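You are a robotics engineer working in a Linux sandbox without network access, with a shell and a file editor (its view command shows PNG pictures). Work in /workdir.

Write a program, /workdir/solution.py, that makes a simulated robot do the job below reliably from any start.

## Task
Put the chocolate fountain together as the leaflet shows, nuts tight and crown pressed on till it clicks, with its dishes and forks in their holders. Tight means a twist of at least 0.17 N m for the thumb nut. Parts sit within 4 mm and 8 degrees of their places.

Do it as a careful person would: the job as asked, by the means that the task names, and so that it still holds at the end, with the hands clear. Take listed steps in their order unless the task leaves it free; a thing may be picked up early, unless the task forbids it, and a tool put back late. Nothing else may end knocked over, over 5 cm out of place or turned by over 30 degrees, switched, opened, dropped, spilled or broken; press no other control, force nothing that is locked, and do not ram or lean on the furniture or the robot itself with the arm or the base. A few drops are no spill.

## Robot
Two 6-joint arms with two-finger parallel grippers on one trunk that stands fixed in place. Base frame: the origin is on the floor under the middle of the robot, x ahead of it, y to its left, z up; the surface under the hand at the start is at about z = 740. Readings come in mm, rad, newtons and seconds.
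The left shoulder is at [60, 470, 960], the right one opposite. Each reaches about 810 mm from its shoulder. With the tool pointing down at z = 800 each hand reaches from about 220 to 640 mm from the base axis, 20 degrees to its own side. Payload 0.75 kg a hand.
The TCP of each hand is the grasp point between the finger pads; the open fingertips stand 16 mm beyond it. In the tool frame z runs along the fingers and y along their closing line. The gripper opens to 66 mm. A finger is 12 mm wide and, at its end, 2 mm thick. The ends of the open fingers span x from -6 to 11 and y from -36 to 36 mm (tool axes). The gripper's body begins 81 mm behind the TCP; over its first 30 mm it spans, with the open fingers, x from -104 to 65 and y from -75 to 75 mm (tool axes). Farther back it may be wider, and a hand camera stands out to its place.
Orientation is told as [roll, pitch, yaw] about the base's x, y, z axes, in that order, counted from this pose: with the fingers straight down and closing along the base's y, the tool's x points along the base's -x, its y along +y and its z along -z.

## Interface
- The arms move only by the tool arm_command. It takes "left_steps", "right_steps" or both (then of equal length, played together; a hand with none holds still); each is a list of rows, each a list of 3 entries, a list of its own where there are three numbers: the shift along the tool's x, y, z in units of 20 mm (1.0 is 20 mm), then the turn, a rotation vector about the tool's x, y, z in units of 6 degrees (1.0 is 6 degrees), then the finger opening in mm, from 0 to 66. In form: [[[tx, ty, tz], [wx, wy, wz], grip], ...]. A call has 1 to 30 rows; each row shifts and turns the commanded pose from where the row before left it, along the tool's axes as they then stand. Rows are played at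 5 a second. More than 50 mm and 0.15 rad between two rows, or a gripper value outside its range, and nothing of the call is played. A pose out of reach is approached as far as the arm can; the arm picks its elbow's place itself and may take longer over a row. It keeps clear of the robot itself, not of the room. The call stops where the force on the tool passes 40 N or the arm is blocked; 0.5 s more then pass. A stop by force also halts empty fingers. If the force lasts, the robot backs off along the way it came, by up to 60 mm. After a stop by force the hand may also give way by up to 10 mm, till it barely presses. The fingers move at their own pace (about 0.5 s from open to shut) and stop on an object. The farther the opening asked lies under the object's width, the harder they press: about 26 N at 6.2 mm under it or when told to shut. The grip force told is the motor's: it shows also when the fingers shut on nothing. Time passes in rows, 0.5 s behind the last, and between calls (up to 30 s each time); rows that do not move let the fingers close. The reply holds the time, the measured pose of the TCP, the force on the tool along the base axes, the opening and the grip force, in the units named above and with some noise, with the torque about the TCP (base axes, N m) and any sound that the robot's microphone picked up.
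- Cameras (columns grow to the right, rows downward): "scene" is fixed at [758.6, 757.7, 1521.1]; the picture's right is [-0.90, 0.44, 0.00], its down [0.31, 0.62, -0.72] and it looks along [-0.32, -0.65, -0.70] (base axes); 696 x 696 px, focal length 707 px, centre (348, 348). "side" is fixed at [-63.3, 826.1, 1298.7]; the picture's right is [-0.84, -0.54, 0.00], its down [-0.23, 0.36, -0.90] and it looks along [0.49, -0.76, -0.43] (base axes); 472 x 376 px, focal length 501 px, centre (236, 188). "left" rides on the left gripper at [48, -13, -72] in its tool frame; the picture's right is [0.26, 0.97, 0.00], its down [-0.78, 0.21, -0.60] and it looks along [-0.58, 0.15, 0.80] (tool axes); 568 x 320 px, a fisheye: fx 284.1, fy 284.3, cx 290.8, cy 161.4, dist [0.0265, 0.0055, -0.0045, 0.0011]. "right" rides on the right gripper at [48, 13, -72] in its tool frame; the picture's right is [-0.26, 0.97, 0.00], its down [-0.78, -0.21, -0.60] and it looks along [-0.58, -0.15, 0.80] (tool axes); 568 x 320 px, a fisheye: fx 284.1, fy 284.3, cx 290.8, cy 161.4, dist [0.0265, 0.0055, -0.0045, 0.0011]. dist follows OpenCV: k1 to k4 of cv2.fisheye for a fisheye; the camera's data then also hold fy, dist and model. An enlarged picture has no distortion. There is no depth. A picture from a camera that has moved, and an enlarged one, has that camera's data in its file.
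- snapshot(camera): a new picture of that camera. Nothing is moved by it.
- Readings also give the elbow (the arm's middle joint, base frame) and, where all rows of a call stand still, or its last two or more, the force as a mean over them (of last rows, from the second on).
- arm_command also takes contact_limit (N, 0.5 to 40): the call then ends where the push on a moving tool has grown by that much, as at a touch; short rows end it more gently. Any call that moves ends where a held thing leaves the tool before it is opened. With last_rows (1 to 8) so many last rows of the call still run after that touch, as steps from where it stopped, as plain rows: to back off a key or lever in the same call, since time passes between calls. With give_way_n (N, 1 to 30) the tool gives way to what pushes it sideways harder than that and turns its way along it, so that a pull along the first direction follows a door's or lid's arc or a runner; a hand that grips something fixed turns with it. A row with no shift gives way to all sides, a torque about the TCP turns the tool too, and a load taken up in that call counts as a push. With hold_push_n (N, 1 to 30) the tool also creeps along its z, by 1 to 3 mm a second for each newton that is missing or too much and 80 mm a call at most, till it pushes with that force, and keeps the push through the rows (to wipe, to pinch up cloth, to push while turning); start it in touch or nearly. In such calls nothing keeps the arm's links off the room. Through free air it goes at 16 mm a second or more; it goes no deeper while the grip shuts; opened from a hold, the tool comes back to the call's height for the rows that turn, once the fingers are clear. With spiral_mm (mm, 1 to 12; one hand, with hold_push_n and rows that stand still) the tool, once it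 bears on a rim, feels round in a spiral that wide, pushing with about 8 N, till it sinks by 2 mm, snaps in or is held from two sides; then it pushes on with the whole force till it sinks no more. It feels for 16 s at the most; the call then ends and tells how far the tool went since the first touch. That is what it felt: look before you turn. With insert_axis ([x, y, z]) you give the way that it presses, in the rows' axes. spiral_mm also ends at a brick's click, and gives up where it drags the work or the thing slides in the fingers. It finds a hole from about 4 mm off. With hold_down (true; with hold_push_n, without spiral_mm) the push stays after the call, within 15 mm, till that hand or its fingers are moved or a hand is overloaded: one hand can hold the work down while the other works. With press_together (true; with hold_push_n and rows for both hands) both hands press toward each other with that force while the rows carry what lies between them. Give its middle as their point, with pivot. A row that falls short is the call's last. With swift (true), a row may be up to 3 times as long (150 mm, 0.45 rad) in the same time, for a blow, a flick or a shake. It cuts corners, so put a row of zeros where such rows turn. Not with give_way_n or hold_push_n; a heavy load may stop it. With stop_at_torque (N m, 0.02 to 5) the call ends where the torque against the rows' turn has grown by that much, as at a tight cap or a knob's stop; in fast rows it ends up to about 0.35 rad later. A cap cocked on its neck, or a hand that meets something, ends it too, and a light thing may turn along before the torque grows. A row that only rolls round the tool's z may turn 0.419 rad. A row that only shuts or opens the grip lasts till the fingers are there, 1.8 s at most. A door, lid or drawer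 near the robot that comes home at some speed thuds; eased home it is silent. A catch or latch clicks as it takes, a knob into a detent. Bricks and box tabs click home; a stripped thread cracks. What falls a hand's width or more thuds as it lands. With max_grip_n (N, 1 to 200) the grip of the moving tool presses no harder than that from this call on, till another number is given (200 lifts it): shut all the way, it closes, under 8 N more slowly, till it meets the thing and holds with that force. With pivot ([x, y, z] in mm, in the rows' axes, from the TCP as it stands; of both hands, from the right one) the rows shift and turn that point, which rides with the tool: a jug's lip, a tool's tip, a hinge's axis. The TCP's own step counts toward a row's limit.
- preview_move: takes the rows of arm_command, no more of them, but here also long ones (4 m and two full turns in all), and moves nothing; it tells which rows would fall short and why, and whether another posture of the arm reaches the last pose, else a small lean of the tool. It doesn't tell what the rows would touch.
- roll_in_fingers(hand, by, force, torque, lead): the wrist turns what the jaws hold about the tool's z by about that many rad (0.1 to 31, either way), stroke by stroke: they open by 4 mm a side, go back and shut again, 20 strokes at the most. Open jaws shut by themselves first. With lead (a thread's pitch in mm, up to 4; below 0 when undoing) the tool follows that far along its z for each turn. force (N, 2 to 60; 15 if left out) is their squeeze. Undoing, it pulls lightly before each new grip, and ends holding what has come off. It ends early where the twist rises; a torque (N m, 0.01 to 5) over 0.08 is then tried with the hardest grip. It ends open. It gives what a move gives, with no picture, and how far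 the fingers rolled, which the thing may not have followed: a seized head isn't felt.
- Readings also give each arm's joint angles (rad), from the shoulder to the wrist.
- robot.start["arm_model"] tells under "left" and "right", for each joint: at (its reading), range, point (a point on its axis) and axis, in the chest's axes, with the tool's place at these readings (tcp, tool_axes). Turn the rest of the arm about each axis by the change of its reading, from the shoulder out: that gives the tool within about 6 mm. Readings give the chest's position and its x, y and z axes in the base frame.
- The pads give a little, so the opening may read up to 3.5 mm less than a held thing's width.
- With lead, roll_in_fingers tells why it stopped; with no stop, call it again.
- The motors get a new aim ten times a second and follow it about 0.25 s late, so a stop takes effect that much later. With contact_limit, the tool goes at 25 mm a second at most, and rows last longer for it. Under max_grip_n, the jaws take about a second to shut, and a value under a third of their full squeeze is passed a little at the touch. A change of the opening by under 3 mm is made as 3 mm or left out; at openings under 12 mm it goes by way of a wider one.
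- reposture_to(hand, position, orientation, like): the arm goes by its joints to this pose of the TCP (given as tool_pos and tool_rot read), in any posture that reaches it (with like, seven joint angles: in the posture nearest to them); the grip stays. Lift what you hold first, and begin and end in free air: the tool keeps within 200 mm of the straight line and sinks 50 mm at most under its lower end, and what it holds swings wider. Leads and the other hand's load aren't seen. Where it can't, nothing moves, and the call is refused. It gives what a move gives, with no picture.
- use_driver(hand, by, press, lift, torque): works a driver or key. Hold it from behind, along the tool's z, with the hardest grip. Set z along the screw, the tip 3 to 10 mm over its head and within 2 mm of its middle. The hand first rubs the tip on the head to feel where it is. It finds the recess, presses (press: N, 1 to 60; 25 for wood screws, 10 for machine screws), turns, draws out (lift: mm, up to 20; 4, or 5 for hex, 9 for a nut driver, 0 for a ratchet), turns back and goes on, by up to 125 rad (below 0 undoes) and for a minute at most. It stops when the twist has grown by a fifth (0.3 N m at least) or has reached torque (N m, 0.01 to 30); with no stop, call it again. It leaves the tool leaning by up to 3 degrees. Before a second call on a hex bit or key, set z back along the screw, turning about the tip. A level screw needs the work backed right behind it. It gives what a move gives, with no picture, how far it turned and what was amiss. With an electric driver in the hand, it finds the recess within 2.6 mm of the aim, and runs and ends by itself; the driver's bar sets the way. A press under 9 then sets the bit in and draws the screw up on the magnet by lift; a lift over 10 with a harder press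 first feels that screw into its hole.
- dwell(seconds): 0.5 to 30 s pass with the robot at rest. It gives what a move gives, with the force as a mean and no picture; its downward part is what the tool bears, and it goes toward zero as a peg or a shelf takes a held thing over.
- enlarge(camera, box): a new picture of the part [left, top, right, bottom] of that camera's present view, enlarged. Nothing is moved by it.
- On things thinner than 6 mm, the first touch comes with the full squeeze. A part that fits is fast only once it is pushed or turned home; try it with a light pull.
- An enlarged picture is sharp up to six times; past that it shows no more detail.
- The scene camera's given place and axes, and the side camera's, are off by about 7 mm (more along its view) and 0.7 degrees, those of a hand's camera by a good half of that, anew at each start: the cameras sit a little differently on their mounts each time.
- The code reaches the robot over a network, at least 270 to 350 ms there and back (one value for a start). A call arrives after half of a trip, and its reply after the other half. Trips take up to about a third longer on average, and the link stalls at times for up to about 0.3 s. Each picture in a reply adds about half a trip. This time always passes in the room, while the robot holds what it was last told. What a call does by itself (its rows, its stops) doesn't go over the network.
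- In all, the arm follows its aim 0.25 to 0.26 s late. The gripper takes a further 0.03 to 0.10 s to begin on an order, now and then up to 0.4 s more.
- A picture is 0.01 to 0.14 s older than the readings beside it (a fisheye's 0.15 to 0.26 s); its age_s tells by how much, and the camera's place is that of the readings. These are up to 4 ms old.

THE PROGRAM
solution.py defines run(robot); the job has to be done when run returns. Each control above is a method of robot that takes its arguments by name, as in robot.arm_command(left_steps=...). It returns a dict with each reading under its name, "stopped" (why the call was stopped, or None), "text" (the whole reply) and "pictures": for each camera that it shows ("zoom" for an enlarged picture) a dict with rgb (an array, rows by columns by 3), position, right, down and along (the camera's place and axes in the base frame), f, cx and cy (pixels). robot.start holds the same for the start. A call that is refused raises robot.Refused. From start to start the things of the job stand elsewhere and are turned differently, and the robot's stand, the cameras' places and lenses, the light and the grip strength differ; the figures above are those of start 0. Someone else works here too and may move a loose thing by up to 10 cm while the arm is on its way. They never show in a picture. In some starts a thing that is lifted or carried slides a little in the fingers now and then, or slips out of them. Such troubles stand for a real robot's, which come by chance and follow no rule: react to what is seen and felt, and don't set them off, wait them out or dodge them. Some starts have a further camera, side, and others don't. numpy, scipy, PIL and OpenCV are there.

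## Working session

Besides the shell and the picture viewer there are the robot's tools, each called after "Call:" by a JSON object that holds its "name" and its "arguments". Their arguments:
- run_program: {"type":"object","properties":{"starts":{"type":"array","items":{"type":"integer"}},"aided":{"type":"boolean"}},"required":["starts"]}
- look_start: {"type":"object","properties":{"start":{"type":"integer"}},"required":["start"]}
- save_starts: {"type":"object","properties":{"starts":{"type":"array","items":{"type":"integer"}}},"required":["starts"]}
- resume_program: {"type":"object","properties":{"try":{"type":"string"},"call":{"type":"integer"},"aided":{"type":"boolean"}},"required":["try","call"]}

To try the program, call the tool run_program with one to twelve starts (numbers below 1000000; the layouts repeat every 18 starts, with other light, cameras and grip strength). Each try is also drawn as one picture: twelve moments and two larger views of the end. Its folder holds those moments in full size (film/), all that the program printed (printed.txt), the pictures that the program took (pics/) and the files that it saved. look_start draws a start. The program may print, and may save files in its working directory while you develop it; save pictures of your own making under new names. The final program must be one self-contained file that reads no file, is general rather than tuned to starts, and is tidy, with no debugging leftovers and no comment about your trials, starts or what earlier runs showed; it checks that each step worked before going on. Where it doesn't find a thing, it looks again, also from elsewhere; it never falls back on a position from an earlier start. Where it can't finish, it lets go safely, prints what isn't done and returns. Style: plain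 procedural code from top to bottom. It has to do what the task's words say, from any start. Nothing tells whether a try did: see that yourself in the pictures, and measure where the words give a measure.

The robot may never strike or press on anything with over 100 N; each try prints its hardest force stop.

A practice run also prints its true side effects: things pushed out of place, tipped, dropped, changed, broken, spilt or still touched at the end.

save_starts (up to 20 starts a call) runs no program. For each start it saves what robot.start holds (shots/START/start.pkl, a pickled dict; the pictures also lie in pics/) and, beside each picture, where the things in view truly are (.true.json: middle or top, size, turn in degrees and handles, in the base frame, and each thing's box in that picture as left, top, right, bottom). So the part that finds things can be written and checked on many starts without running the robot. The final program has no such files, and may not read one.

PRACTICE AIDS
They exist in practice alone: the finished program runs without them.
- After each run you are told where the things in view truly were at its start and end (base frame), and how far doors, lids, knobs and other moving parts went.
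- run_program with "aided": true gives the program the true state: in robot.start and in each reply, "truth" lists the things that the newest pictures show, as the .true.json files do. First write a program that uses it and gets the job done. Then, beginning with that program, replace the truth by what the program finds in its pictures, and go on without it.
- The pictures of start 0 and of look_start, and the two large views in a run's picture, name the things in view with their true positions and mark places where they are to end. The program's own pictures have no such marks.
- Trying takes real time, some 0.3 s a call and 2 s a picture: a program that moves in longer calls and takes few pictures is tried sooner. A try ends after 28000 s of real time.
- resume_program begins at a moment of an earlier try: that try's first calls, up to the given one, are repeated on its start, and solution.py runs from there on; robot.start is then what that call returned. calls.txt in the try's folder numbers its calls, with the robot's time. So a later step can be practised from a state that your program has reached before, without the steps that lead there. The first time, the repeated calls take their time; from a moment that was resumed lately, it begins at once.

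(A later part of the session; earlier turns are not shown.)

```bash
cd /workdir && cat src/90_job.py && cat src/67_fallen.py
```

```text
# ---------------------------------------------------------------- the job

def step(name, on, at, descent, rim, play):
    """A part's place on what carries it; it comes down from descent above, past an edge at rim with some play."""
    return {"name": name, "on": on, "at": at, "descent": descent, "rim": rim, "play": play, "thing": None, "hand": "left", "finished": False}


STEPS = [step("bowl", "base", (0, 0, MOTOR_TOP), 35, 22, 0.55), step("tower", "base", (0, 0, MOTOR_TOP + 3), 35, 19, 0.55),
         *[step("nut", "base", (*p, NUT_START), 25, 8, 0.4) for p in STUDS], step("auger", "tower", (0, 0, 2.7), 182, 167, 1.5),
         step("large tier", "tower", (0, 0, 44.2), 158, 36, 1), step("medium tier", "tower", (0, 0, 80.2), 122, 36, 1),
         step("small tier", "tower", (0, 0, 116.2), 86, 33, 1), step("crown", "tower", (0, 0, 160.2), 42, 10, 0.6),
         *[step("dish", "base", (*p, TRAY_TOP), 30, 8, 1.2) for p in RINGS],
         *[step("fork", "base", (*SOCKETS[k], TRAY_TOP), 55, 40, 2.5) for k in (2, 3, 1, 0)]]


def goal_of(step):
    return frame(carry(named(step["on"])[0]["pose"], step["at"]))


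def plan_for(thing, goal, descent):
    """The cost, grasp, place and hand of a thing's next move, and whether it leads straight to the goal."""
    plan = plan_direct(thing, goal, descent)
    return (*plan, True) if plan[0] < CRAMPED else (*plan_relay(thing, goal, descent), False)


def choose(step):
    """The thing to go to a step's place: one that is there, else the fork that is easiest to bring, or the one farthest to that side."""
    goal = goal_of(step)
    survey(step["name"], goal)
    free = [t for t in named(step["name"]) if not t.get("done")]
    if not free:
        raise Trouble("the %s is not to be found" % step["name"])
    free = [t for t in free if norm((t["pose"] - goal)[:2, 3]) < 15] or [t for t in free if has_fallen(t)] or free
    if step["name"] != "fork":
        return max(free, key=lambda t: t["pose"][1, 3] * np.sign(step["at"][1]))
    costs = [plan_direct(t, goal, step["descent"])[0] for t in free]
    if min(costs) >= CRAMPED:
        costs = [plan_relay(t, goal, step["descent"])[0] for t in free]
    return free[int(np.argmin(costs))]


def inspect(thing):
    """Find out what matters for the grasp: how a thing leans in its hole, how it is turned, or how a nut lies."""
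    name = thing["name"]
    if name in SLENDER and not has_fallen(thing):
        park_both()
        find_lean(thing)
    elif name in TWOFOLD and not is_tipped(thing) or name == "nut" and carry(thing["pose"], SHAPES[name]["middle"])[2] < 16:
        look_from_above(thing)


def bring(thing, step):
    """Fetch a part, by way of a parking spot if no hand can do it at once, and seat it."""
    goal = goal_of(step)
    for _ in range(4):
        inspect(thing)
        plan = plan_for(thing, goal, step["descent"])
        if plan[0] >= CRAMPED:
            break
        _, grasp, spot, hand, direct = plan
        say("PLAN", step["name"], hand, "direct" if direct else "relay", "%.1f" % plan[0], thing["pose"][:3, 3], spot[:3, 3])
        take(hand, thing, grasp)
        lift(hand)
        if direct:
            step["hand"], link["heard"] = hand, ""
            goal = seat(hand, goal, step["descent"], step["rim"], step["play"])
            if thing["name"] == "fork":
                stand_fork(hand, thing, goal)
            else:
                let_go(hand)
            if not measure(thing, goal, [hand]):
                forget(thing)
                raise Trouble("the %s is not seen in its place" % thing["name"])
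            if not is_seated(thing, goal):
                raise Trouble("the %s has not stayed in its place" % thing["name"])
            return
        set_down(hand, spot)
    raise Trouble("no hand can bring the %s to its place" % step["name"])


def work_on(step):
    follow_base()
    if step["thing"] is None:
        thing = choose(step)
        if step["name"] == "fork" or not is_seated(thing, goal_of(step)):
            bring(thing, step)
        thing.update(done=True, landmark=thing["name"] in TWOFOLD)
        step["thing"] = thing
        checkpoint("%02dp" % [s is step for s in STEPS].index(True))
    if step["name"] == "nut":
        hand = "left" if step["at"][1] > 0 else "right"
        if not tighten(hand, step["thing"]):
            print("The %s nut is as tight as the fingers can make it, which may be too little." % hand)
        park(hand)
        follow_base()
        for name in TWOFOLD:
            measure(named(name)[0], named(name)[0]["pose"])
    if step["name"] == "crown" and not has_clicked():
        press_home(step["hand"], step["thing"])
    park_both()
    step["finished"] = True


def put_aside(hand):
    """Set the held thing down on the easiest free spot."""
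    thing = arms[hand]["holds"]
    spots = free_spots(thing)
    costs = [costs_round(hand, thing, spot, inverse(thing["in hand"]), RISE, release_opening(thing)).min() for spot in spots]
    if min(costs, default=np.inf) == np.inf:
        raise Trouble("there is no place to put the %s down" % thing["name"])
    set_down(hand, spots[int(np.argmin(costs))])


def put_down_here(hand):
    """Lower the held thing as far as there is room, and let it go."""
    thing, M, points, blocks = arms[hand]["holds"], tool_pose(hand), riding_points(hand), obstacles(hand)
    while clearance(hand, angles_for(hand, M), points, blocks) > 2 and within_range(angles_for(hand, M)) > -0.05:
        M = shifted(M, -2 * EZ)
    glide(hand, M, 6, free=False)
    forget(thing)
    let_go(hand)


def free_hand(hand, put_down):
    """After a mishap: put down what a hand still holds, draw it back and park it."""
    arm = arms[hand]
    if arm["holds"] is not None and not is_holding(hand):
        lose(hand)
    if arm["holds"] is not None:
        put_down(hand)
    if clearance(hand, arm["q"], riding_points(hand), obstacles(hand)) < 15:
        grip_at(hand, max(arm["width"] + 7, 33))
        glide(hand, backed(tool_pose(hand), 50), 8)
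    park(hand)


def clear_hands():
    for hand in arms:
        for put_down in (put_aside, put_aside, put_down_here, let_go):
            try:
                free_hand(hand, put_down)
                break
            except Exception as trouble:
                say("CLEARING", hand, trouble)


def assemble():
    for step in STEPS:
        for _ in range(6):
            try:
                if not step["finished"]:
                    work_on(step)
                    checkpoint("%02d" % [s is step for s in STEPS].index(True))
                break
            except Exception as trouble:
                say("TROUBLE", trouble)
                clear_hands()
        else:
            return


def run(robot):
    try:
        get_bearings(robot)
        checkpoint("cal")
        assemble()
    except Exception as trouble:
        print("Stopped:", trouble)
    clear_hands()
    undone = [step["name"] for step in STEPS if not step["finished"]]
    print("Not done: " + ", ".join(undone) if undone else "The fountain is complete.")


# ---------------------------------------------------------------- finding a thing that has fallen

CELL, TILE = 5, 65


def spread_axes(step, most):
    """Evenly spread directions that lean up to most from the vertical."""
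    z = np.arange(1, np.cos(most), -step ** 2 / (2 * np.pi))
    a = 2.39996 * np.arange(len(z))
    return np.column_stack([np.sqrt(1 - z * z) * np.cos(a), np.sqrt(1 - z * z) * np.sin(a), z])


def edge_volume(view, grid):
    """For eight directions, how distinct an edge (0 to 100) a view shows at each point of a grid; middling where it is hidden."""
    maps, shrink = edge_maps(view, 0.8 * CELL * px_per_mm(view, grid.mean((0, 1, 2))))
    uv, coarse = project(view, grid), grid[::2, ::2, ::2] + CELL * np.array([0.5, 0.5, 1.5])
    hidden = hidden_in(view, coarse.reshape(-1, 3), view["screens"] + thing_screens()).reshape(coarse.shape[:3])
    shown = in_picture(view, uv) & ~hidden[np.ix_(*[np.arange(n) // 2 for n in grid.shape[:3]])]
    col, row = np.moveaxis((uv * shown[..., None] / shrink).astype(int), -1, 0)
    return np.where(shown, 100 * maps[:, row, col], 25).astype(np.int16) * (grid[..., 2] > -MAT_THICKNESS - CELL)


def sweep(views, shape, centre):
    """For each way that a shape may lean its likeliest pose over a tile of the table, the best first."""
    pad, size = int(shape["size"] / CELL) + 1, np.array([2 * TILE, 2 * TILE, 190]) // CELL + 1
    corner = np.array([centre[0] - TILE, centre[1] - TILE, -10])
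    grid = corner + CELL * (np.moveaxis(np.indices(size + 2 * pad), 0, -1) - pad)
    volumes, rated = [edge_volume(view, grid) for view in views], []
    for axis in spread_axes(1.7 * CELL / shape["size"], 150 * RAD):
        R = turn(swing(EZ, axis))
        pose, score = frame((*centre[:2], 50) - R @ shape["middle"], R), np.zeros(size)
        for view, volume in zip(views, volumes):
            P, _, normal, _ = seen_edges(dict(view, screens=[]), shape, pose, spacing=8 * px_per_mm(view, centre))
            cells = np.round((P - shape["middle"]) @ R.T / CELL).astype(int) + pad
            total = np.zeros(size, np.int16)
            for k, (x, y, z) in list(zip(direction_of(normal), cells))[:300]:
                total += volume[k, x:x + size[0], y:y + size[1], z:z + size[2]]
            score += total / (len(P) + 5)
        middle = corner + CELL * np.array(np.unravel_index(score.argmax(), size))
        rated.append((score.max(), frame(middle - R @ shape["middle"], R)))
    return [pose for _, pose in sorted(rated, key=lambda r: -r[0])]


def is_resting(thing, pose):
    """Whether a thing at a pose would touch what is known, without being inside it."""
    P = carry(pose, thing_points(thing))
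    return -14 < gap(P, np.vstack([bulk_of(t) for t in [room] + things if t is not thing])) < 9


def free_fit(views, thing, pose, far, shape=None):
    """Fit a thing that may lie in any way, within some distance of a pose."""
    size = SHAPES[thing["name"]]["size"]
    moves = [(as_shift(e), far) for e in np.eye(3)] + [(as_turn(pose[:3, k]), min(far / size, 9 * RAD)) for k in (0, 1)]
    return seek(views, thing, pose, moves, [3, 3, 3] + [4 / size] * 3, far / 2, tries=2, shape=shape)


def merit(best):
    return best["found"] * best["count"] / (best["count"] + 50)


def fallen_fits(views, name, centre):
    """Fits of a thing that lies or leans somewhere over a tile, the most convincing first."""
    thing, shape, starts = {"name": name}, SHAPES[name], []
    rough = dict(shape, lines=shape["lines"][::5] if name == "auger" else [])
    ends = [(0, 0, 0), 2 * shape["middle"]]
    for pose in sweep(views, rough, centre):
        if len(starts) < 14 and all(norm(carry(pose, ends) - carry(other, ends), axis=1).max() > 14 for other in starts):
            starts.append(pose)
    fits = sorted([free_fit(views, thing, pose, 4, None if name == "auger" else rough) for pose in starts], key=merit)[:-5:-1]
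    if len(shape["lines"]):
        fits = [free_fit(views, thing, best_yaw(views[-1], thing, f["pose"]), 2) for f in fits]
    return sorted([f for f in fits if is_resting(thing, f["pose"])], key=merit)[::-1]


def find_on_tile(name, tile):
    """Add a lost thing to the things if it lies on a tile, as a second look from another side must bear out."""
    shape = SHAPES[name]
    park_both()
    points = around(tile + 40 * EZ, 1.3 * TILE + shape["size"])
    views = views_of(points) + [look(hand_over(tile + 20 * EZ, 330), points)]
    fits = fallen_fits(views, name, tile)
    say("TILE", name, tile, ["%.2f n%d" % (f["found"], f["count"]) for f in fits], [v["id"] for v in views])
    if fits and merit(fits[0]) > 0.3:
        middle = carry(fits[0]["pose"], shape["middle"])
        views.append(look(hand_over(middle, int(170 + shape["size"]), 50), around(middle, shape["size"] + 25)))
        for best in fallen_fits(views, name, middle)[:2]:
            thing = {"name": name, "pose": best["pose"]}
            close = free_fit(views[-1:], thing, best["pose"], 2)
            note("fallen", thing, views[-1], best); note("fallen close", thing, views[-1], close)
            if best["found"] > 0.45 and merit(close) > 0.38:
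                return things.append(thing)


def find_fallen(name):
    """Search the table tile by tile, outward from where a lost thing was last."""
    for offset in sorted(move_grid((EX, 240, 120), (EY, 240, 120)), key=norm):
        tile = last_seen[name] * [1, 1, 0] + offset
        if name in missing() and -290 < tile[0] < 290 and abs(tile[1]) < 560:
            try:
                find_on_tile(name, tile)
            except Trouble as trouble:
                say("NOLOOK", trouble)


def find_in_places(name, goal):
    """Look for a lost thing at its goal and, if it is slender, in the holes that take it, as far as it was near them."""
    for pose in [goal] + (empty_holes(name) if name in SLENDER else []):
        if name in missing() and name in last_seen and norm((last_seen[name] - pose[:3, 3])[:2]) < 90:
            thing, hands = {"name": name, "pose": pose}, [hand_over(carry(pose, SHAPES[name]["middle"]), 250)]
            if find_lean(thing, hands) if name in SLENDER else measure(thing, pose, hands):
                things.append(thing)


def survey(name, goal):
    """Look about until all things are known, above all those of a name that is wanted at a goal."""
    find_in_places(name, goal)
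    if missing():
        park_both()
    seen = spot_from(fixed_vantages())
    if name in missing() and name in last_seen:
        find_fallen(name)
    seen += spot_from(hand_vantages())
    spot_from(iter(seen), 0.55)
```

```bash
cd /workdir && cat src/60_seeing.py src/65_finding.py
```

```text
# ---------------------------------------------------------------- looking

cameras = {}
BODY_SHAPES = {hand: make_shape((-15, 0, -125), 130, hulls=[hull(p) for p in body_pieces(hand)]) for hand in HANDS}
LINK_SHAPE = make_shape((0, 0, 150), 200, cones=lathe([(0, -40), (42, -40), (42, 330), (0, 330)]))


def arm_screens(hand, q, own=False):
    """The parts of an arm that may be in the way of a camera; for its own camera only the fingers."""
    tool, wide = true_pose(hand, q), np.array([1.04, 1.01, 1.0])
    pieces = [hull(np.vstack([p * wide + d for d in np.vstack([np.eye(3), -np.eye(3)]) * (0.5 if own else 2)]))
              for p in finger_pieces(arms[hand]["width"])]
    screens = [(make_shape((0, 0, -35), 100, hulls=pieces), tool)]
    if not own:
        points = carry(stand_of(hand), links(hand, q)[0][1:4])
        screens += [(LINK_SHAPE, frame(a, turn(swing(EZ, b - a)))) for a, b in zip(points, points[1:])]
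        screens.append((BODY_SHAPES[hand], tool))
    return screens


def thing_screens(*skip):
    return [(SHAPES[t["name"]], t["pose"]) for t in things if not any(t is s for s in skip)]


def lens_of(name):
    """A camera's whole view as it stands now, without a new picture."""
    pose = tool_pose(name) @ mount_of(name) if name in HANDS else cameras[name]["pose"]
    return dict(cameras[name], pose=pose, name=name, screens=[s for hand in HANDS for s in arm_screens(hand, arms[hand]["q"], hand == name)])


def pixels_of(name, points):
    """Where some points lie in a camera's whole picture, and whether it holds any of them."""
    lens = lens_of(name)
    uv = project(lens, points[unit(points - lens["pose"][:3, 3]) @ lens["pose"][:3, 2] > 0.55])
    return uv, in_picture(lens, uv).any()


def look(name, points=None):
    """A new picture of a camera, enlarged to hold some points if they are in its view."""
    lens = lens_of(name)
    uv, shown = (None, False) if points is None else pixels_of(name, points)
    if shown:
        size = np.array(lens["rgb"].shape[1::-1])
        box = np.round(np.append(np.clip(uv.min(0) - 6, 0, size), np.clip(uv.max(0) + 6, 0, size))).astype(int)
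        picture = link["robot"].enlarge(camera=name, box=box.tolist())["pictures"]["zoom"]
    else:
        picture = link["robot"].snapshot(camera=name)["pictures"][name]
    return dict(make_view(picture), pose=lens["pose"], name=name, screens=lens["screens"])


def around(p, r):
    return np.asarray(p, float) + r * np.vstack([np.eye(3), -np.eye(3), unit(np.array(np.meshgrid(*[(-1, 1)] * 3)).reshape(3, -1).T)])


def extent(thing, margin, pose=None):
    P = carry(thing["pose"] if pose is None else pose, thing_points(thing))
    return np.vstack([P + d for d in around((0, 0, 0), margin)[:6]])


def fixed_parts(skip=None):
    return [(SHAPES[t["name"]], t["pose"]) for t in things if t.get("landmark") and t is not skip]


def landmarks_extent(margin):
    return np.vstack([extent(t, margin) for t in things if t.get("landmark")])


def loose_screens():
    return [(SHAPES[t["name"]], t["pose"]) for t in things if not t.get("landmark")]


def find_camera(view, doubt):
    """Correct a view's pose from the fountain's fixed parts in it; doubt (mm) is how far off they may appear."""
    eye, axes, parts = view["pose"][:3, 3], view["pose"][:3, :3], fixed_parts()
    far = norm(eye - SHAPES["base"]["middle"])
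    starts = [np.eye(4)]
    if doubt > 4:
        step = max(doubt / 12, 2) / far
        moves = move_grid(*[(as_turn(axes[:, k]), doubt / far, step) for k in (0, 1)], (as_turn(axes[:, 2]), doubt / 400, 1.5 * RAD))
        scores = vote(view, *parts[0], moves, eye, step * far, loose_screens())
        starts = [nudged(np.eye(4), move, eye) for move in best_moves(moves, scores, 3, 8, far)]
    reaches = [r for r in (8, 6, 4, 3, 2, 1.2, 0.8) if r <= max(doubt, 2)]
    fits = [fit(parts, start, [view], [doubt] * 3 + [doubt / 300] * 3, reaches=reaches, screens=loose_screens(), prior=np.eye(4)) for start in starts]
    best = max(fits, key=lambda f: f["found"])
    if best["found"] < 0.4 or best["count"] < 40:
        return None
    view["pose"] = inverse(best["pose"]) @ view["pose"]
    view["screens"] = [(shape, inverse(best["pose"]) @ pose) for shape, pose in view["screens"]]
    return best


def calibrate_mount(hand, views):
    """Find where a hand's camera sits from the outlines of the open fingers before several backgrounds."""
    arm, shape = arms[hand], fingers_shape(arms[hand]["width"])
    views = [dict(view, pose=arm["mount"], screens=[]) for view in views]
    fine, tried = move_grid(*[(as_shift(e), 3, 1.5) for e in np.eye(3)]), []
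    for coarse in move_grid(*[(as_shift(e), 12, 6) for e in np.eye(3)]):
        scores = sum(vote(view, shape, frame(coarse[:3]), fine, TIP, 1.5) for view in views)
        tried.append((scores.max(), coarse[:3] + fine[scores.argmax(), :3]))
    fits = [fit([(shape, np.eye(4))], frame(shift), views, [5] * 3 + [0.6 * RAD] * 3, about=arm["mount"][:3, 3],
                reaches=(2, 1.5, 1, 0.6, 0.4, 0.3), prior=np.eye(4)) for _, shift in sorted(tried, key=lambda t: -t[0])[:10]]
    best = max(fits, key=lambda f: f["found"])
    say("MOUNT", hand, np.array([f["found"] for f in fits]), ptxt(best["pose"]))
    if best["found"] > 0.65:
        arm["mount"] = inverse(best["pose"]) @ arm["mount"]
    return best["found"] > 0.65


def red_spot(view):
    """The middle of the motor housing, taken as the largest red patch."""
    rgb = cv2.GaussianBlur(view["rgb"], (0, 0), 1.5).astype(float)
    red = (rgb[..., 0] > 1.7 * rgb[..., 1:].max(2)) & (rgb[..., 0] > 45)
    count, _, stats, middles = cv2.connectedComponentsWithStats(red.astype(np.uint8))
    if count < 2:
        return None
    k = 1 + stats[1:, 4].argmax()
    p = at_height(view, middles[k], 52)
    return p if stats[k, 4] > 8000 * px_per_mm(view, p) ** 2 else None


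def move_origin(M):
    """Make the pose M the origin of the frame that everything is told in."""
    for hand, arm in arms.items():
        arm["stand"] = inverse(M) @ stand_of(hand)
        arm["errors"][:6] = 0
    for item in [room, *cameras.values()] + [t for t in things if t["name"] != "base" and not t.get("done")]:
        item["pose"] = inverse(M) @ item["pose"]


def search_base(view, p):
    """The likeliest pose of the fountain's base near a point."""
    moves, tried = move_grid((as_shift(EX), 32, 4), (as_shift(EY), 32, 4), (as_turn(EZ), 3 * RAD, 1.5 * RAD)), []
    for yaw in np.arange(-42, 43, 7) * RAD:
        pose = upright(p * [1, 1, 0], yaw)
        scores = vote(view, SHAPES["base"], pose, moves, p, 4, [(SHAPES[t["name"]], pose @ t["pose"]) for t in things if t.get("done")])
        tried.append((scores.max(), nudged(pose, moves[scores.argmax()], p)))
    return max(tried, key=lambda t: t[0])[1]


def find_base(name):
    """Put the origin under the fountain's base, as a fixed camera shows it; tells whether that worked."""
    things.clear()
    p = red_spot(look(name))
    if p is None:
        return False
    move_origin(search_base(look(name, around(p, 230)), p))
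    room["pose"] = np.eye(4)
    things.extend({"name": part, "pose": frame(at), "landmark": True} for part, at in (("base", (0, 0, 0)), ("rack", RACK)))
    things.extend({"name": "fork" if hole in RACK_HOLES else "auger", "pose": frame(RACK + (*hole, 0))} for hole in RACK_HOLES + [AUGER_HOLE])
    return calibrate_fixed(name)


def tints(view):
    """Redness, blueness and lightness of each pixel, on a log scale."""
    red, green, blue = np.moveaxis(np.log(cv2.GaussianBlur(view["rgb"], (0, 0), 1.0) + np.float32(4)), 2, 0)
    return np.dstack([red - green, blue - green, green])


def note_mat(view):
    """Keep the mat's colour as a camera shows it round the base."""
    P = move_grid((EX, 170, 10), (EY, 260, 10))
    uv = project(view, P[~hidden_in(view, P, view["screens"] + fixed_parts())])
    cameras[view["name"]].setdefault("mat", np.median(pixels(tints(view), uv[in_picture(view, uv)]), axis=0))


def calibrate_fixed(name):
    view = look(name, landmarks_extent(25))
    if find_camera(view, 35):
        cameras[name].update(pose=view["pose"], known=True)
        note_mat(view)
    return "known" in cameras[name]


def gaze(hand, at, heading, tilt, far, roll=0.0):
    """The joint angles that put a point into the free upper part of the hand camera's picture."""
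    R = tool_axes(heading, tilt) @ turn(EZ * roll)
    mount = arms[hand]["mount"]
    return angles_for(hand, frame(at - R @ (mount[:3, 3] + far * unit(mount[:3, 2] - 0.33 * mount[:3, 1])), R))


def calibrate_arm(hand, farther):
    """Learn an arm's errors from looks at its fingers and at the fountain's fixed parts; tells whether that worked."""
    side, fingers, sights, doubt = SIDE[hand], [], [], 40
    for heading, tilt, far, roll in ((-25, 20, 400, 0), (-75, 10, 360, 0), (-40, 35, 380, 70), (-60, 32, 370, -50)):
        travel(hand, gaze(hand, np.array([0, 30.0 * side, 30]), side * heading * RAD, tilt * RAD, far + farther, side * roll * RAD), 66)
        fingers.append(look(hand, carry(tool_pose(hand), around((3, 0, 0), 50))))
        sights.append((arms[hand]["q"], look(hand, landmarks_extent(15))))
    for q, view in sights if calibrate_mount(hand, fingers) else ():
        view.update(pose=true_pose(hand, q) @ mount_of(hand), screens=arm_screens(hand, q, True))
        best = find_camera(view, doubt)
        if best:
            learn_errors(hand, q, view["pose"], SHAPES["base"]["middle"], 0.5 * best["cov"])
            note_mat(view)
            doubt = 15
    return doubt == 15


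def hand_over(p, least, aside=0):
    """Bring the nearer hand's camera over a point, some distance away at least and, if asked, turned aside; gives that hand."""
    hand = "left" if carry(inverse(stand_of("left")), p)[1] > 0 else "right"
    out, blocks = p - carry(stand_of(hand), SHOULDER[hand]), obstacles(hand, other_arm=False)
    for far, swung, more in itertools.product(range(least, 520, 50), (aside, -aside, 0), (0, 15)):
        q = gaze(hand, p, np.arctan2(out[1], out[0]) + swung * RAD, (np.clip(norm(out[:2]) / 7 - 60, -15, 30) + more + aside / 4) * RAD, far)
        if within_range(q) > -0.05 and clearance(hand, q, hand_points(hand, 66), blocks) > 25:
            travel(hand, q, 66)
            return hand
    raise Trouble("no hand can look at a place")


def views_of(points, hands=()):
    """Pictures of some points from the fixed cameras and from some hands."""
    return [look(name, points) for name in cameras if (cameras[name].get("known") or name in hands) and pixels_of(name, points)[1]]


def follow_base():
    """Keep the origin under the fountain's base, which may have been pushed."""
    base = named("base")[0]
    views = views_of(extent(base, 30))
    for attempt in range(3):
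        near = np.zeros(3) if attempt < 2 else red_spot(look(views[0]["name"]))
        start = np.eye(4) if attempt == 0 or near is None else search_base(views[0], near)
        screens = [(SHAPES[t["name"]], start @ t["pose"] if t.get("done") else t["pose"]) for t in things if t is not base]
        best = fit([(SHAPES["base"], np.eye(4))], start, views, [3, 3, 0.01, 1e-4, 1e-4, 2 * RAD], reaches=(6, 4, 3, 2, 1.2, 0.8), screens=screens)
        say("BASE %.2f" % best["found"], best["count"], ptxt(best["pose"]))
        if best["found"] > 0.4:
            return move_origin(best["pose"])
    raise Trouble("the fountain's base is not to be seen")


def parkings_of(hand, fixed):
    """An arm's resting postures, first those in which it hides least of the work from the fixed cameras."""
    reach = carry(stand_of(hand), (500, 0, 740 + MAT_THICKNESS))
    middle, table = move_grid((EX, 150, 50), (EY, 200, 50), (EZ, 100, 100)) + 100 * EZ, move_grid((EX, 200, 50), (EY, 450, 50))
    hiding = [sum(weight * (1 + (name == "scene")) * hidden_in(cameras[name], reach + P, arm_screens(hand, q)).mean()
                  for name in fixed for P, weight in ((middle, 1), (table, 0.5))) for q in PARKINGS[hand]]
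    return PARKINGS[hand][np.argsort(hiding + 0.1 * np.arange(len(hiding)))]


def get_bearings(robot):
    """Find the fountain's base, and from it the true poses of the cameras and the hands."""
    link["robot"] = robot
    to_mat = frame((0, 0, -740 - MAT_THICKNESS))
    for hand in HANDS:
        arms[hand] = {"stand": to_mat, "errors": np.zeros(len(ERROR_SPREAD)), "cov": np.diag(ERROR_SPREAD ** 2), "grip": 66.0, "holds": None,
                      "sag": np.array([0, -0.026, -0.012, 0, 0, 0]), "rub": np.array([0.003, 0.021, 0.011, 0.003, 0.003, 0.003])}
    read(robot.start)
    for name, picture in robot.start["pictures"].items():
        cameras[name] = make_view(picture)
        cameras[name]["pose"] = to_mat @ cameras[name]["pose"]
        if name in HANDS:
            arms[name]["mount"] = inverse(tool_pose(name)) @ cameras[name]["pose"]
    fixed = [name for name in cameras if name not in HANDS]
    for postures in itertools.product(*[parkings_of(hand, fixed) for hand in HANDS]):
        for hand, q in zip(HANDS, postures):
            arms[hand]["parked"] = q
            reposture(hand, q)
        if any(find_base(name) for name in fixed):
            break
    else:
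        raise Trouble("the fountain's base is not to be seen")
    for name in fixed:
        if "known" not in cameras[name]:
            calibrate_fixed(name)
    for hand in HANDS:
        if not any(calibrate_arm(hand, farther) for farther in (0, 40)):
            raise Trouble("the %s hand's camera does not find the base" % hand)
    park("right")


# ---------------------------------------------------------------- finding the loose things

LOOSE = {"bowl": 1, "tower": 1, "large tier": 1, "medium tier": 1, "small tier": 1, "dish": 2, "crown": 1, "nut": 2}


def named(name):
    return [t for t in things if t["name"] == name]


def empty_holes(name, mover=None):
    """The upright poses of an auger or a fork in those holes that hold no other one."""
    rack = named("rack")[0]["pose"]
    holes = [carry(rack, (*p, 0)) for p in (RACK_HOLES if name == "fork" else [AUGER_HOLE])] + [(*p, TRAY_TOP) for p in SOCKETS if name == "fork"]
    return [frame(p) for p in holes[::-1] if all(norm(t["pose"][:3, 3] - p) > 15 for t in named(name) if t is not mover)]


def across(far):
    return [(as_shift(EX), far), (as_shift(EY), far)]


def seek(views, thing, pose, axes, spread, grain=2.0, about=None, tries=3, shape=None):
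    """Search some views for a thing near a pose, along some moves given with their extents, and fit it."""
    shape, screens = shape or SHAPES[thing["name"]], thing_screens(thing)
    about = carry(pose, shape["middle"]) if about is None else about
    small = [(move, far if move[:3].any() else min(far, 9 * RAD)) for move, far in axes]
    fine = move_grid(*[(move, far, grain / (1 if move[:3].any() else shape["size"])) for move, far in small])
    coarse = move_grid(*[(move, far - near, 16 * RAD) for (move, far), (_, near) in zip(axes, small)])
    scores = np.concatenate([sum(vote(view, shape, nudged(pose, c, about), fine, about, grain, screens) for view in views) for c in coarse])
    moves = best_moves((coarse[:, None] + fine).reshape(-1, 6), scores, tries, 1.9 * grain, shape["size"])
    finest = max([0.5] + [1.2 / px_per_mm(view, about) for view in views])
    fits = [fit([(shape, np.eye(4))], start, views, spread, about=carry(start @ inverse(pose), about), screens=screens, prior=start,
                reaches=np.geomspace(1.5 * grain, finest, 5)) for start in [nudged(pose, move, about) for move in moves] or [pose]]
    return max(fits, key=lambda f: f["found"])


def standing_spread(name):
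    return [4, 4, 1.5, 0.6 * RAD, 0.6 * RAD, 4 * RAD if name in TWOFOLD else 1e-4]


def best_yaw(view, thing, pose):
    """Turn a thing so that its holes, flange or flight meet the picture's edges."""
    shape = SHAPES[thing["name"]]
    marks = dict(shape, rings=shape["rings"][-2:], sides=shape["sides"][:0])
    moves = move_grid((as_shift(EX), 1, 1), (as_shift(EY), 1, 1))
    turns = [turned(pose, pose[:3, 2] * yaw) for yaw in np.arange(90) * (2 if thing["name"] in TWOFOLD else 4) * RAD]
    return max(turns, key=lambda M: vote(view, marks, M, moves, M[:3, 3], 1.5, thing_screens(thing), 90).max())


def is_free(name, p):
    """Whether a thing could stand at a point, on the mat or the table beside it."""
    blocks = np.vstack([bulk_of(t) for t in things])
    blocks[:, 5] = -1e4
    return -250 < p[0] < 174 and abs(p[1]) < 495 and distances(np.array([[p[0], p[1], 3]]), blocks).min() > SHAPES[name]["bulk"][0, 4] - 6


def upright_fits(view, name, centre, radius):
    """Fits of an upright thing at its likeliest places within a radius of a point."""
    shape, screens, places = dict(SHAPES[name], lines=[]), thing_screens(), []
    tile = np.clip(0.08 * norm(view["pose"][:3, 3] - centre), 16, 48) // 4 * 4
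    moves = move_grid(*[(*axis, 4) for axis in across(tile)])
    for offset in move_grid((EX, radius - tile, 2 * tile), (EY, radius - tile, 2 * tile)):
        pose = frame((centre + offset) * [1, 1, 0])
        if -245 - tile < pose[0, 3] < 170 + tile and in_picture(view, project(view, carry(pose, shape["middle"])), -20):
            scores = vote(view, shape, pose, moves, pose[:3, 3], 4, screens, 120)
            places += [(scores[k], pose[:3, 3] + moves[k, :3]) for k in scores.argsort()[-4:]]
    kept, thing = [], {"name": name}
    for _, p in sorted(places, key=lambda place: -place[0]):
        if len(kept) < 3 + LOOSE[name] and all(norm(p - other) > 14 for other in kept) and is_free(name, p):
            kept.append(p)
    fits = [seek([view], thing, frame(p), across(6), standing_spread(name), tries=2, shape=shape) for p in kept]
    if name in TWOFOLD:
        fits = [seek([view], thing, best_yaw(view, thing, f["pose"]), across(2), standing_spread(name), tries=1)
                for f in sorted(fits, key=lambda f: -f["found"])[:2]]
    return fits


def grey_patches(view, skip=None):
    """Masks of the dark grey patches that are about as large as a nut and no part of a known thing."""
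    red, blue, light = np.moveaxis(tints(view) - cameras[view["name"]]["mat"], 2, 0)
    grey = ((red > 0.12) & (blue > -0.13) & (light < -0.15) | (light < -1.15)).astype(np.uint8)
    rows, cols = np.nonzero(grey[::3, ::3])
    behind = at_height(view, 3 * np.column_stack([cols, rows]) + 1, -MAT_THICKNESS)
    own = np.zeros_like(grey[::3, ::3])
    own[rows, cols] = (behind[:, 0] > -256) & ~hidden_in(view, behind, view["screens"] + thing_screens(skip))
    grey *= np.kron(own, np.ones((3, 3), np.uint8))[:len(grey), :len(grey[0])]
    size = 2 * int(2.5 * px_per_mm(view, at_height(view, np.array(grey.shape[::-1]) / 2, 0))) + 1
    grey = cv2.morphologyEx(grey, cv2.MORPH_OPEN, cv2.getStructuringElement(cv2.MORPH_ELLIPSE, (size, size)))
    count, labels, stats, middles = cv2.connectedComponentsWithStats(grey)
    return [labels == k for k in range(1, count) if 150 < stats[k, 4] / px_per_mm(view, at_height(view, middles[k], 0)) ** 2 < 1300]


def overlap(view, patch, points):
    """How well the outline round some points covers a patch, from 0 to 1."""
    inside = cv2.fillConvexPoly(np.zeros(patch.shape, np.uint8), cv2.convexHull(np.round(project(view, points)).astype(np.int32)), 1) > 0
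    return np.sum(inside & patch) / np.sum(inside | patch)


def nut_fit(view, nut, patch):
    """The best fit of a nut to a patch: flat, leaning on the mat's edge, or standing on its rim."""
    uv = np.mean(np.nonzero(patch), axis=1)[::-1]
    x, middle = at_height(view, uv, 3)[0], SHAPES["nut"]["middle"]
    floors = [z for z, possible in ((0, x > MAT_EDGE - 8), (-MAT_THICKNESS, x < MAT_EDGE)) if possible]
    ways = [(np.eye(3), z + 7, 1) for z in floors]
    ways += [(turn(EZ * yaw) @ turn(EY * 90 * RAD), z + 12.2, 10) for z in floors for yaw in np.arange(0, 180, 22.5) * RAD]
    ways += [(turn(-EY * lean * RAD), 1, 10) for lean in (25, 40, 55) if abs(x - MAT_EDGE + 9) < 12]
    fits = [seek([view], nut, frame(at_height(view, uv, z) - R @ middle, R), across(2),
                 [4, 4, 2] + [doubt * RAD] * 3, tries=1) for R, z, doubt in ways]
    for f in fits:
        f["found"] = np.sqrt(f["found"] * overlap(view, patch, carry(f["pose"], thing_points(nut))))
    return max(fits, key=lambda f: f["found"] + 0.04 * (lean_of(f["pose"]) < 10 * RAD))


def missing():
    return [name for name, count in dict(LOOSE, auger=1, fork=4).items() if len(named(name)) < count]


def spot(view, centre, radius, least=0.66):
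    """Add to the things those missing ones that a view shows clearly near a point."""
    for name in [name for name in missing() if name in LOOSE]:
        if name == "nut":
            fits = [nut_fit(view, {"name": name}, patch) for patch in grey_patches(view)]
        else:
            fits = upright_fits(view, name, centre, radius)
        for best in sorted(fits, key=lambda f: -f["found"]):
            thing = {"name": name, "pose": best["pose"]}
            shown = in_picture(view, project(view, extent(thing, 0))).mean() > 0.7 and best["count"] > 14
            if name in missing() and best["found"] > least and shown and is_free(name, carry(best["pose"], SHAPES[name]["middle"])):
                things.append(thing)


def fixed_vantages():
    """Views of the mat's parts from the fixed cameras, with their middles and radii."""
    corners = np.array([(a, b, 0) for a in (-1, 1) for b in (-1, 1)])
    for name in cameras:
        for x, y, radius in ((-40, 320, 215), (-40, -320, 215), (-150, 0, 170)) if cameras[name].get("known") else ():
            centre = np.array([x, y, 0.0])
            yield look(name, np.vstack([centre + radius * corners + EZ * z for z in (0, 60)])), centre, radius


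def hand_vantages():
    for x, y in ((-160, 70), (-150, 330), (40, 350)):
        for hand in HANDS:
            centre = np.array([x, y * SIDE[hand], 0.0])
            yield look(hand_over(centre, 370), around(centre, 170)), centre, 220


def spot_from(vantages, least=0.66):
    """Look for upright things from one vantage after another, as long as any is missing; gives those that were used."""
    used = []
    while set(missing()) & set(LOOSE) and (vantage := next(vantages, None)):
        spot(*vantage, least)
        used.append(vantage)
    return used
```

```bash
cd /workdir && cat src/80_handling.py src/85_seating.py
```

```text
# ---------------------------------------------------------------- taking hold

def accept(thing, best):
    """Take a fit as a thing's pose; a thing that was not found is forgotten."""
    if best is None or best["found"] < 0.5 or best["count"] < 15:
        forget(thing)
        raise Trouble("the %s is not where it was" % thing["name"])
    thing["pose"] = best["pose"]


def lean_fit(views, thing, start, share=1.0):
    """The best fit of a slender thing that leans in its hole, within a share of its play from a pose."""
    leans = [(as_turn(e), share * SLENDER[thing["name"]]) for e in (EX, EY)]
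    return seek(views, thing, start, leans, [1.5, 1.5, 0.7, 2 * RAD, 2 * RAD, 8 * RAD], 1.0, carry(start, EZ * 18), 6)


def find_lean(thing, hands=()):
    """Find how a slender thing leans in its hole; tells whether it was seen."""
    start = upright(carry(thing["pose"], EZ * 18) - EZ * 18, yaw_of(thing["pose"]))
    views = views_of(extent(thing, 25, start), hands)
    if thing["name"] == "auger":
        start = best_yaw(views[0], thing, start)
    best = lean_fit(views, thing, start)
    for v in views: note("lean", thing, v, best)
    seen = best["found"] > 0.5 and best["count"] > 15
    thing["lean doubt"] = best["cov"] if seen else None
    if seen:
        thing["pose"] = best["pose"]
    return seen


def look_from_above(thing):
    """Find with the nearer hand's camera how a bowl or a tower is turned, or how a nut lies."""
    name, middle = thing["name"], carry(thing["pose"], SHAPES[thing["name"]]["middle"])
    view = look(hand_over(middle, 170 if name == "nut" else 290), extent(thing, 20))
    if name == "nut":
        fits = [nut_fit(view, thing, patch) for patch in grey_patches(view, thing)]
        best = min(fits, key=lambda f: norm(carry(f["pose"], SHAPES[name]["middle"]) - middle), default=None)
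    else:
        best = seek([view], thing, thing["pose"], across(12), standing_spread(name), shape=dict(SHAPES[name], lines=[]))
        best = seek([view], thing, best_yaw(view, thing, best["pose"]), across(2), standing_spread(name), tries=1)
    if best: note("above", thing, view, best)
    accept(thing, best)


def slender_fit(view, thing, doubt):
    """Fit a slender thing to a hand's view, which tells little of its depth, keeping to the lean seen before if that fits."""
    pose, known = thing["pose"], thing.get("lean doubt")
    if known is not None:
        aside = unit(np.cross(EZ, pose[:3, 3] - view["pose"][:3, 3]))
        spread = known + np.diag([2.5, 2.5, 1.5, 0.3 * RAD, 0.3 * RAD, 1e-4]) ** 2
        best = seek([view], thing, pose, [(as_shift(aside), 0.6 * doubt)], spread, 1.0, carry(pose, EZ * 18))
        if best["found"] > 0.65:
            return best
    thing["lean doubt"] = None
    return lean_fit([view], thing, pose, doubt / 12)


def look_closely(hand, thing, doubt):
    """Find a thing anew with the camera of a hand that is about to take it."""
    view, name = look(hand, extent(thing, doubt)), thing["name"]
    if is_tipped(thing):
        best = seek([view], thing, thing["pose"], across(doubt), [3, 3, 1.5] + [(4 if name == "nut" else 1.5) * RAD] * 3)
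    elif name in SLENDER:
        best = slender_fit(view, thing, doubt)
    else:
        best = seek([view], thing, thing["pose"], across(doubt) + [(as_turn(EZ), 6 * RAD)] * (name in TWOFOLD), standing_spread(name))
    note("close", thing, view, best)
    accept(thing, best)


def grip_spread(tool, slide, pivot):
    """How a held thing may sit between the pads: it slides and pivots in their plane, and hardly moves otherwise."""
    axes = np.kron(np.eye(2), tool[:3, :3])
    return axes @ np.diag(np.array([slide, 0.6, slide, 2 * RAD, pivot, 2 * RAD]) ** 2) @ axes.T


def is_holding(hand):
    return arms[hand]["width"] > KINDS[arms[hand]["holds"]["name"]]["width"] - 8


def find_in_hand(hand):
    """Find how the held thing sits between the fingers now; tells whether it was seen. Of a fork's swing its hand sees too little."""
    thing, tool = arms[hand]["holds"], tool_pose(hand)
    view, fits, name = look(hand, extent(thing, 20)), [], thing["name"]
    for slide, pivot, droop in ((4, 0 if name == "fork" else 10, 6), (12, 24, 16)):
        axes = [(as_shift(tool[:3, 0]), slide), (as_shift(tool[:3, 2]), slide), (as_turn(tool[:3, 1]), pivot * RAD)]
        if name == "bowl":
            axes[:1] = [(as_turn(tool[:3, 0]), droop * RAD), (as_turn(tool[:3, 2]), 6 * RAD)]
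        spread = grip_spread(tool, 2, 4 * RAD if pivot else 0.4 * RAD)
        fits.append(seek([view], thing, thing["pose"], axes, spread, 2 + slide // 12, carry(tool, PAD), 3 + slide // 4))
        note("held", thing, view, fits[-1])
        if fits[-1]["found"] > 0.65:
            break
    best = max(fits, key=lambda f: f["found"] + 0.05 * (f is fits[0]))
    seen = best["found"] > 0.4
    if not is_holding(hand) or name == "bowl" and not seen:
        lose(hand)
        raise Trouble("the %s has slipped out of the %s hand" % (name, hand))
    if seen:
        thing["pose"], thing["in hand"] = best["pose"], inverse(tool) @ best["pose"]
    return seen


def side_on(camera, tool):
    """How squarely a camera looks at the plane in which a held thing can swing, from 0 to 1."""
    return abs(unit((tool[:2, 3] - camera["pose"][:2, 3])) @ tool[:2, 1])


def find_swing(hand):
    """Find from the fixed cameras how a held fork has swung between the pads; tells whether they show it."""
    fork, tool = arms[hand]["holds"], tool_pose(hand)
    views = [view for view in views_of(extent(fork, 35)) if side_on(view, tool) > 0.45]
    axes = np.kron(np.eye(2), tool[:3, :3])
    spread = axes @ np.diag(np.array([1.2, 1.2, 1.2, 0.3 * RAD, 2 * RAD, 0.3 * RAD]) ** 2) @ axes.T
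    for far, off in ((9, 0), (24, 4)) if views else ():
        moves = [(as_turn(tool[:3, 1]), far * RAD), (as_shift(tool[:3, 1]), 2 + off / 2), (as_shift(np.cross(tool[:3, 1], EZ)), off)]
        best = seek(views, fork, fork["pose"], moves, spread, 1.0, carry(tool, PAD), 5)
        for v in views: note("swing", fork, v, best)
        if best["found"] > 0.6:
            if tool[:3, 1] @ best["cov"][3:, 3:] @ tool[:3, 1] < (0.9 * RAD) ** 2:
                fork["pose"], fork["in hand"] = best["pose"], inverse(tool) @ best["pose"]
                return True
            break
    return False


def show_fork(hand):
    """Hold a fork where a fixed camera shows its swing."""
    fork, fixed = arms[hand]["holds"], [camera for camera in cameras.values() if camera.get("known")]
    for x, y in ((-130, 230), (-170, 90), (-60, 330)):
        if find_swing(hand):
            return
        spot, grasp = frame((x, y * SIDE[hand], 110)), inverse(fork["in hand"])
        tools = [turned(spot, EZ * yaw) @ grasp for yaw in KINDS["fork"]["yaws"]]
        costs = costs_round(hand, fork, spot, grasp, 0, arms[hand]["width"]) - [8 * max(side_on(c, M) for c in fixed) for M in tools]
        if costs.min() < CRAMPED / 2:
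            travel(hand, angles_for(hand, tools[costs.argmin()]))


def lift(hand):
    """Raise the held thing; one that leans in a hole is stood upright first, since it would jam."""
    thing, start = arms[hand]["holds"], tool_pose(hand)
    M = start
    if thing["name"] in SLENDER and not is_tipped(thing):
        M = shifted(turned(M, swing(thing["pose"][:3, 2], EZ), carry(thing["pose"], EZ * 18)), EZ)
        glide(hand, M, 4, free=False)
    glide(hand, shifted(M, EZ * RISE), 6, free=False)
    if tool_pose(hand)[2, 3] < start[2, 3] + RISE / 2:
        glide(hand, start, 6, free=False)
        let_go(hand)
        raise Trouble("the %s does not come up" % thing["name"])
    find_in_hand(hand)


def take(hand, thing, grasp):
    """Close in on a thing while looking at it, and grip it."""
    spec = KINDS[thing["name"]]
    travel(hand, angles_for(hand, backed(thing["pose"] @ grasp, STAND_OFF)), spec["opening"])
    look_closely(hand, thing, 12)
    glide(hand, backed(thing["pose"] @ grasp, 24))
    look_closely(hand, thing, 4)
    M = thing["pose"] @ grasp
    glide(hand, backed(M, 8), 6)
    settle(hand, backed(M, 8), 1.2, tries=2)
    glide(hand, M, 4, free=False)
    settle(hand, M, 2, tries=1)
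    width = grip_at(hand, 0)
    say('miss', miss_of(hand, M, TIP)[0], 'width', width)
    if abs(width - spec["width"] + 1) > 4.5:
        grip_at(hand, spec["opening"])
        raise Trouble("the %s hand has missed the %s" % (hand, thing["name"]))
    thing["in hand"] = inverse(tool_pose(hand)) @ thing["pose"]
    arms[hand]["holds"] = thing


def let_go(hand):
    """Open the fingers and draw the hand back along them."""
    thing = arms[hand]["holds"]
    arms[hand]["holds"] = None
    grip_at(hand, release_opening(thing))
    glide(hand, backed(tool_pose(hand), STAND_OFF), 8)


# ---------------------------------------------------------------- seating a held thing

def difference(pose, start, about):
    """The shift of a point and the turn about it that take one pose to another."""
    move = pose @ inverse(start)
    return np.append(carry(move, about) - about, turn_of(move[:3, :3]))


def measure(thing, goal, hands=()):
    """Refine a thing's pose against the fountain's fixed parts, in all views that show it; tells whether they bear it out."""
    views = views_of(np.vstack([extent(thing, 25), extent(thing, 25, goal)]), hands)
    about, shape = thing["pose"][:3, 3], SHAPES[thing["name"]]
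    spread = np.repeat([2, (0.5 if thing["name"] in SLENDER else 2) * RAD], 3)
    weight, pull, votes = np.diag(1 / spread ** 2), np.zeros(6), []
    for view in views:
        doubt = 2.5 if view["name"] in HANDS else 0.5
        wobble = [doubt] * 3 + [doubt / 300] * 3
        reaches = np.geomspace(max(doubt, 1.2), max(0.4, 1.5 / px_per_mm(view, about)), 4)
        scene = fit(fixed_parts(thing), np.eye(4), [view], wobble, about, reaches, loose_screens())
        if scene["found"] < 0.25 and scene["count"] > 100 and view["name"] not in HANDS:
            raise Trouble("the fountain is not where it was")
        if scene["found"] < 0.4:
            say("  scene fails", view["name"], scene["found"], scene["count"])
            scene.update(pose=np.eye(4), cov=np.diag(wobble) ** 2)
        note_scene(view, scene, thing)
        view["pose"] = inverse(scene["pose"]) @ view["pose"]
        view["screens"] = [(s, inverse(scene["pose"]) @ pose) for s, pose in view["screens"]]
        own = fit([(shape, np.eye(4))], thing["pose"], [view], 1.5 * spread, about, np.append(3, reaches), thing_screens(thing))
        note("measure", thing, view, own)
        if own["found"] > 0.45 and own["count"] > 15:
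            trust = np.linalg.inv(own["cov"] + scene["cov"])
            weight, pull = weight + trust, pull + trust @ difference(own["pose"], thing["pose"], about)
            votes.append(1 if view["name"] in HANDS else 3)
        elif own["found"] < 0.25 and own["count"] > 30 and thing["name"] == "fork":
            votes.append(-1)
    thing["pose"] = nudged(thing["pose"], np.linalg.solve(weight, pull), about)
    say("MEASURED", thing["name"], (thing["pose"] - goal)[:3, 3], thing["pose"][:2, 2] / RAD, votes)
    return sum(votes) > 0


def measure_held(hand, goal):
    thing = arms[hand]["holds"]
    if thing["name"] == "fork":
        find_swing(hand)
    seen = measure(thing, goal, [hand])
    if seen:
        thing["in hand"] = inverse(tool_pose(hand)) @ thing["pose"]
    return seen or find_in_hand(hand) and measure(thing, goal, [hand])


def tool_for(hand, pose, height=0.0):
    """The tool's pose that puts the held thing some height above a pose."""
    return shifted(pose, EZ * height) @ inverse(arms[hand]["holds"]["in hand"])


def hover(hand, goal, height, slack, tries):
    settle(hand, tool_for(hand, goal, height), slack, arms[hand]["holds"]["in hand"][:3, 3], tries)


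def carry_over(hand, goal, descent):
    """Carry the held thing to above a goal; gives the goal, turned about the vertical to suit the arm."""
    thing = arms[hand]["holds"]
    yaws = KINDS[thing["name"]]["yaws"]
    for _ in range(3):
        sat = thing["in hand"]
        costs = costs_round(hand, thing, goal, inverse(sat), descent, release_opening(thing)) + 0.15 * (yaws > 0)
        if thing["name"] in TWOFOLD:
            costs[np.abs(np.sin(yaws)) > 0.01] = np.inf
        if np.isinf(costs.min()):
            raise Trouble("the %s sits badly in the %s hand" % (thing["name"], hand))
        goal = turned(goal, EZ * yaws[costs.argmin()], carry(goal, SHAPES[thing["name"]]["middle"]))
        travel(hand, angles_for(hand, tool_for(hand, goal, descent)))
        find_in_hand(hand)
        if norm(difference(thing["in hand"], sat, PAD) * np.repeat([1, 60], 3)) < 4:
            break
    return goal


def feel_in(hand, goal, rim, play):
    """Try lightly where a held thing slips over an edge that lies rim above its goal, the likeliest place first."""
    thing = arms[hand]["holds"]
    size = max(play, 0.75)
    places = move_grid((EX, 4, 0.2), (EY, 4, 0.2)) * size
    covers = np.exp(-1.1 * (norm(places[:, None] - places, axis=2) / size) ** 2)
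    belief = 1 / (1 + (norm(places, axis=1) / size) ** 2) ** 2.5
    for _ in range({"fork": 2, "auger": 3}.get(thing["name"], 5)):
        aim = shifted(goal, places[(covers @ belief).argmax()])
        hover(hand, aim, rim + 2 + size, np.clip(play, 0.6, 1.3), 3)
        before = thing["pose"].copy()
        glide(hand, tool_for(hand, aim, rim - 7), 3, free=False)
        off = (thing["pose"] - goal)[:3, 3]
        say("peck aim", (aim - goal)[:2, 3], "hover", (before - goal)[:3, 3], "got", off, force(hand))
        if off[2] < rim - 3:
            return True
        belief *= 1 - 0.8 * np.exp(-(norm((places - off)[:, :2], axis=1) / play) ** 4)
    return False


def is_seated(thing, goal):
    off, (aside, up, lean) = (thing["pose"] - goal)[:3, 3], {"auger": (5, 3, 7.5), "fork": (7, 3.5, 7.5)}.get(thing["name"], (2.8, 2, 3.5))
    return norm(off[:2]) < aside and abs(off[2]) < up and lean_of(thing["pose"]) < lean * RAD


def seat(hand, goal, descent, rim, play):
    """Bring the held thing from above over an edge that fits it with some play, and down to its goal."""
    thing = arms[hand]["holds"]
    for _ in range(4):
        if thing["name"] == "fork":
            show_fork(hand)
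        goal = carry_over(hand, goal, descent)
        measure_held(hand, goal)
        glide(hand, tool_for(hand, goal, rim + 5), 8)
        hover(hand, goal, rim + 5, 1.5, 1)
        measure_held(hand, goal)
        if feel_in(hand, goal, rim, play):
            for _ in range(2):
                glide(hand, tool_for(hand, goal, -3), 4, free=False)
                if measure_held(hand, goal) and is_seated(thing, goal):
                    return goal
        glide(hand, tool_for(hand, goal, descent), 5, free=False)
        find_in_hand(hand)
    raise Trouble("the %s does not go home" % thing["name"])


def stand_fork(hand, fork, goal):
    """Let a fork go just off the floor of its socket, so that it stays upright; if it falls across the socket, take it again."""
    for again in range(4):
        if again:
            take(hand, fork, inverse(fork["in hand"]))
        goal = upright(goal[:3, 3], yaw_of(fork["pose"]))
        glide(hand, tool_for(hand, goal, 3), 4, free=False)
        measure_held(hand, goal)
        hover(hand, goal, 0.7, 0.6, 4)
        let_go(hand)
        if not find_lean(fork, [hand]) or lean_of(fork["pose"]) < 2.8 * RAD:
            return


def set_down(hand, spot):
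    """Park the held thing on the mat or, if it is slender, in a hole."""
    thing = arms[hand]["holds"]
    if thing["name"] in SLENDER:
        seat(hand, spot, RISE + 5, 40, 2.5)
    else:
        spot = carry_over(hand, spot, 35)
        glide(hand, tool_for(hand, spot, 5), 6)
        hover(hand, spot, 5, 1.5, 1)
        glide(hand, tool_for(hand, spot, -1), 3, free=False)
        thing["pose"] = upright(carry(thing["pose"], SHAPES[thing["name"]]["middle"]) * [1, 1, 0], yaw_of(thing["pose"]))
        thing["in hand"] = inverse(tool_pose(hand)) @ thing["pose"]
    let_go(hand)
```

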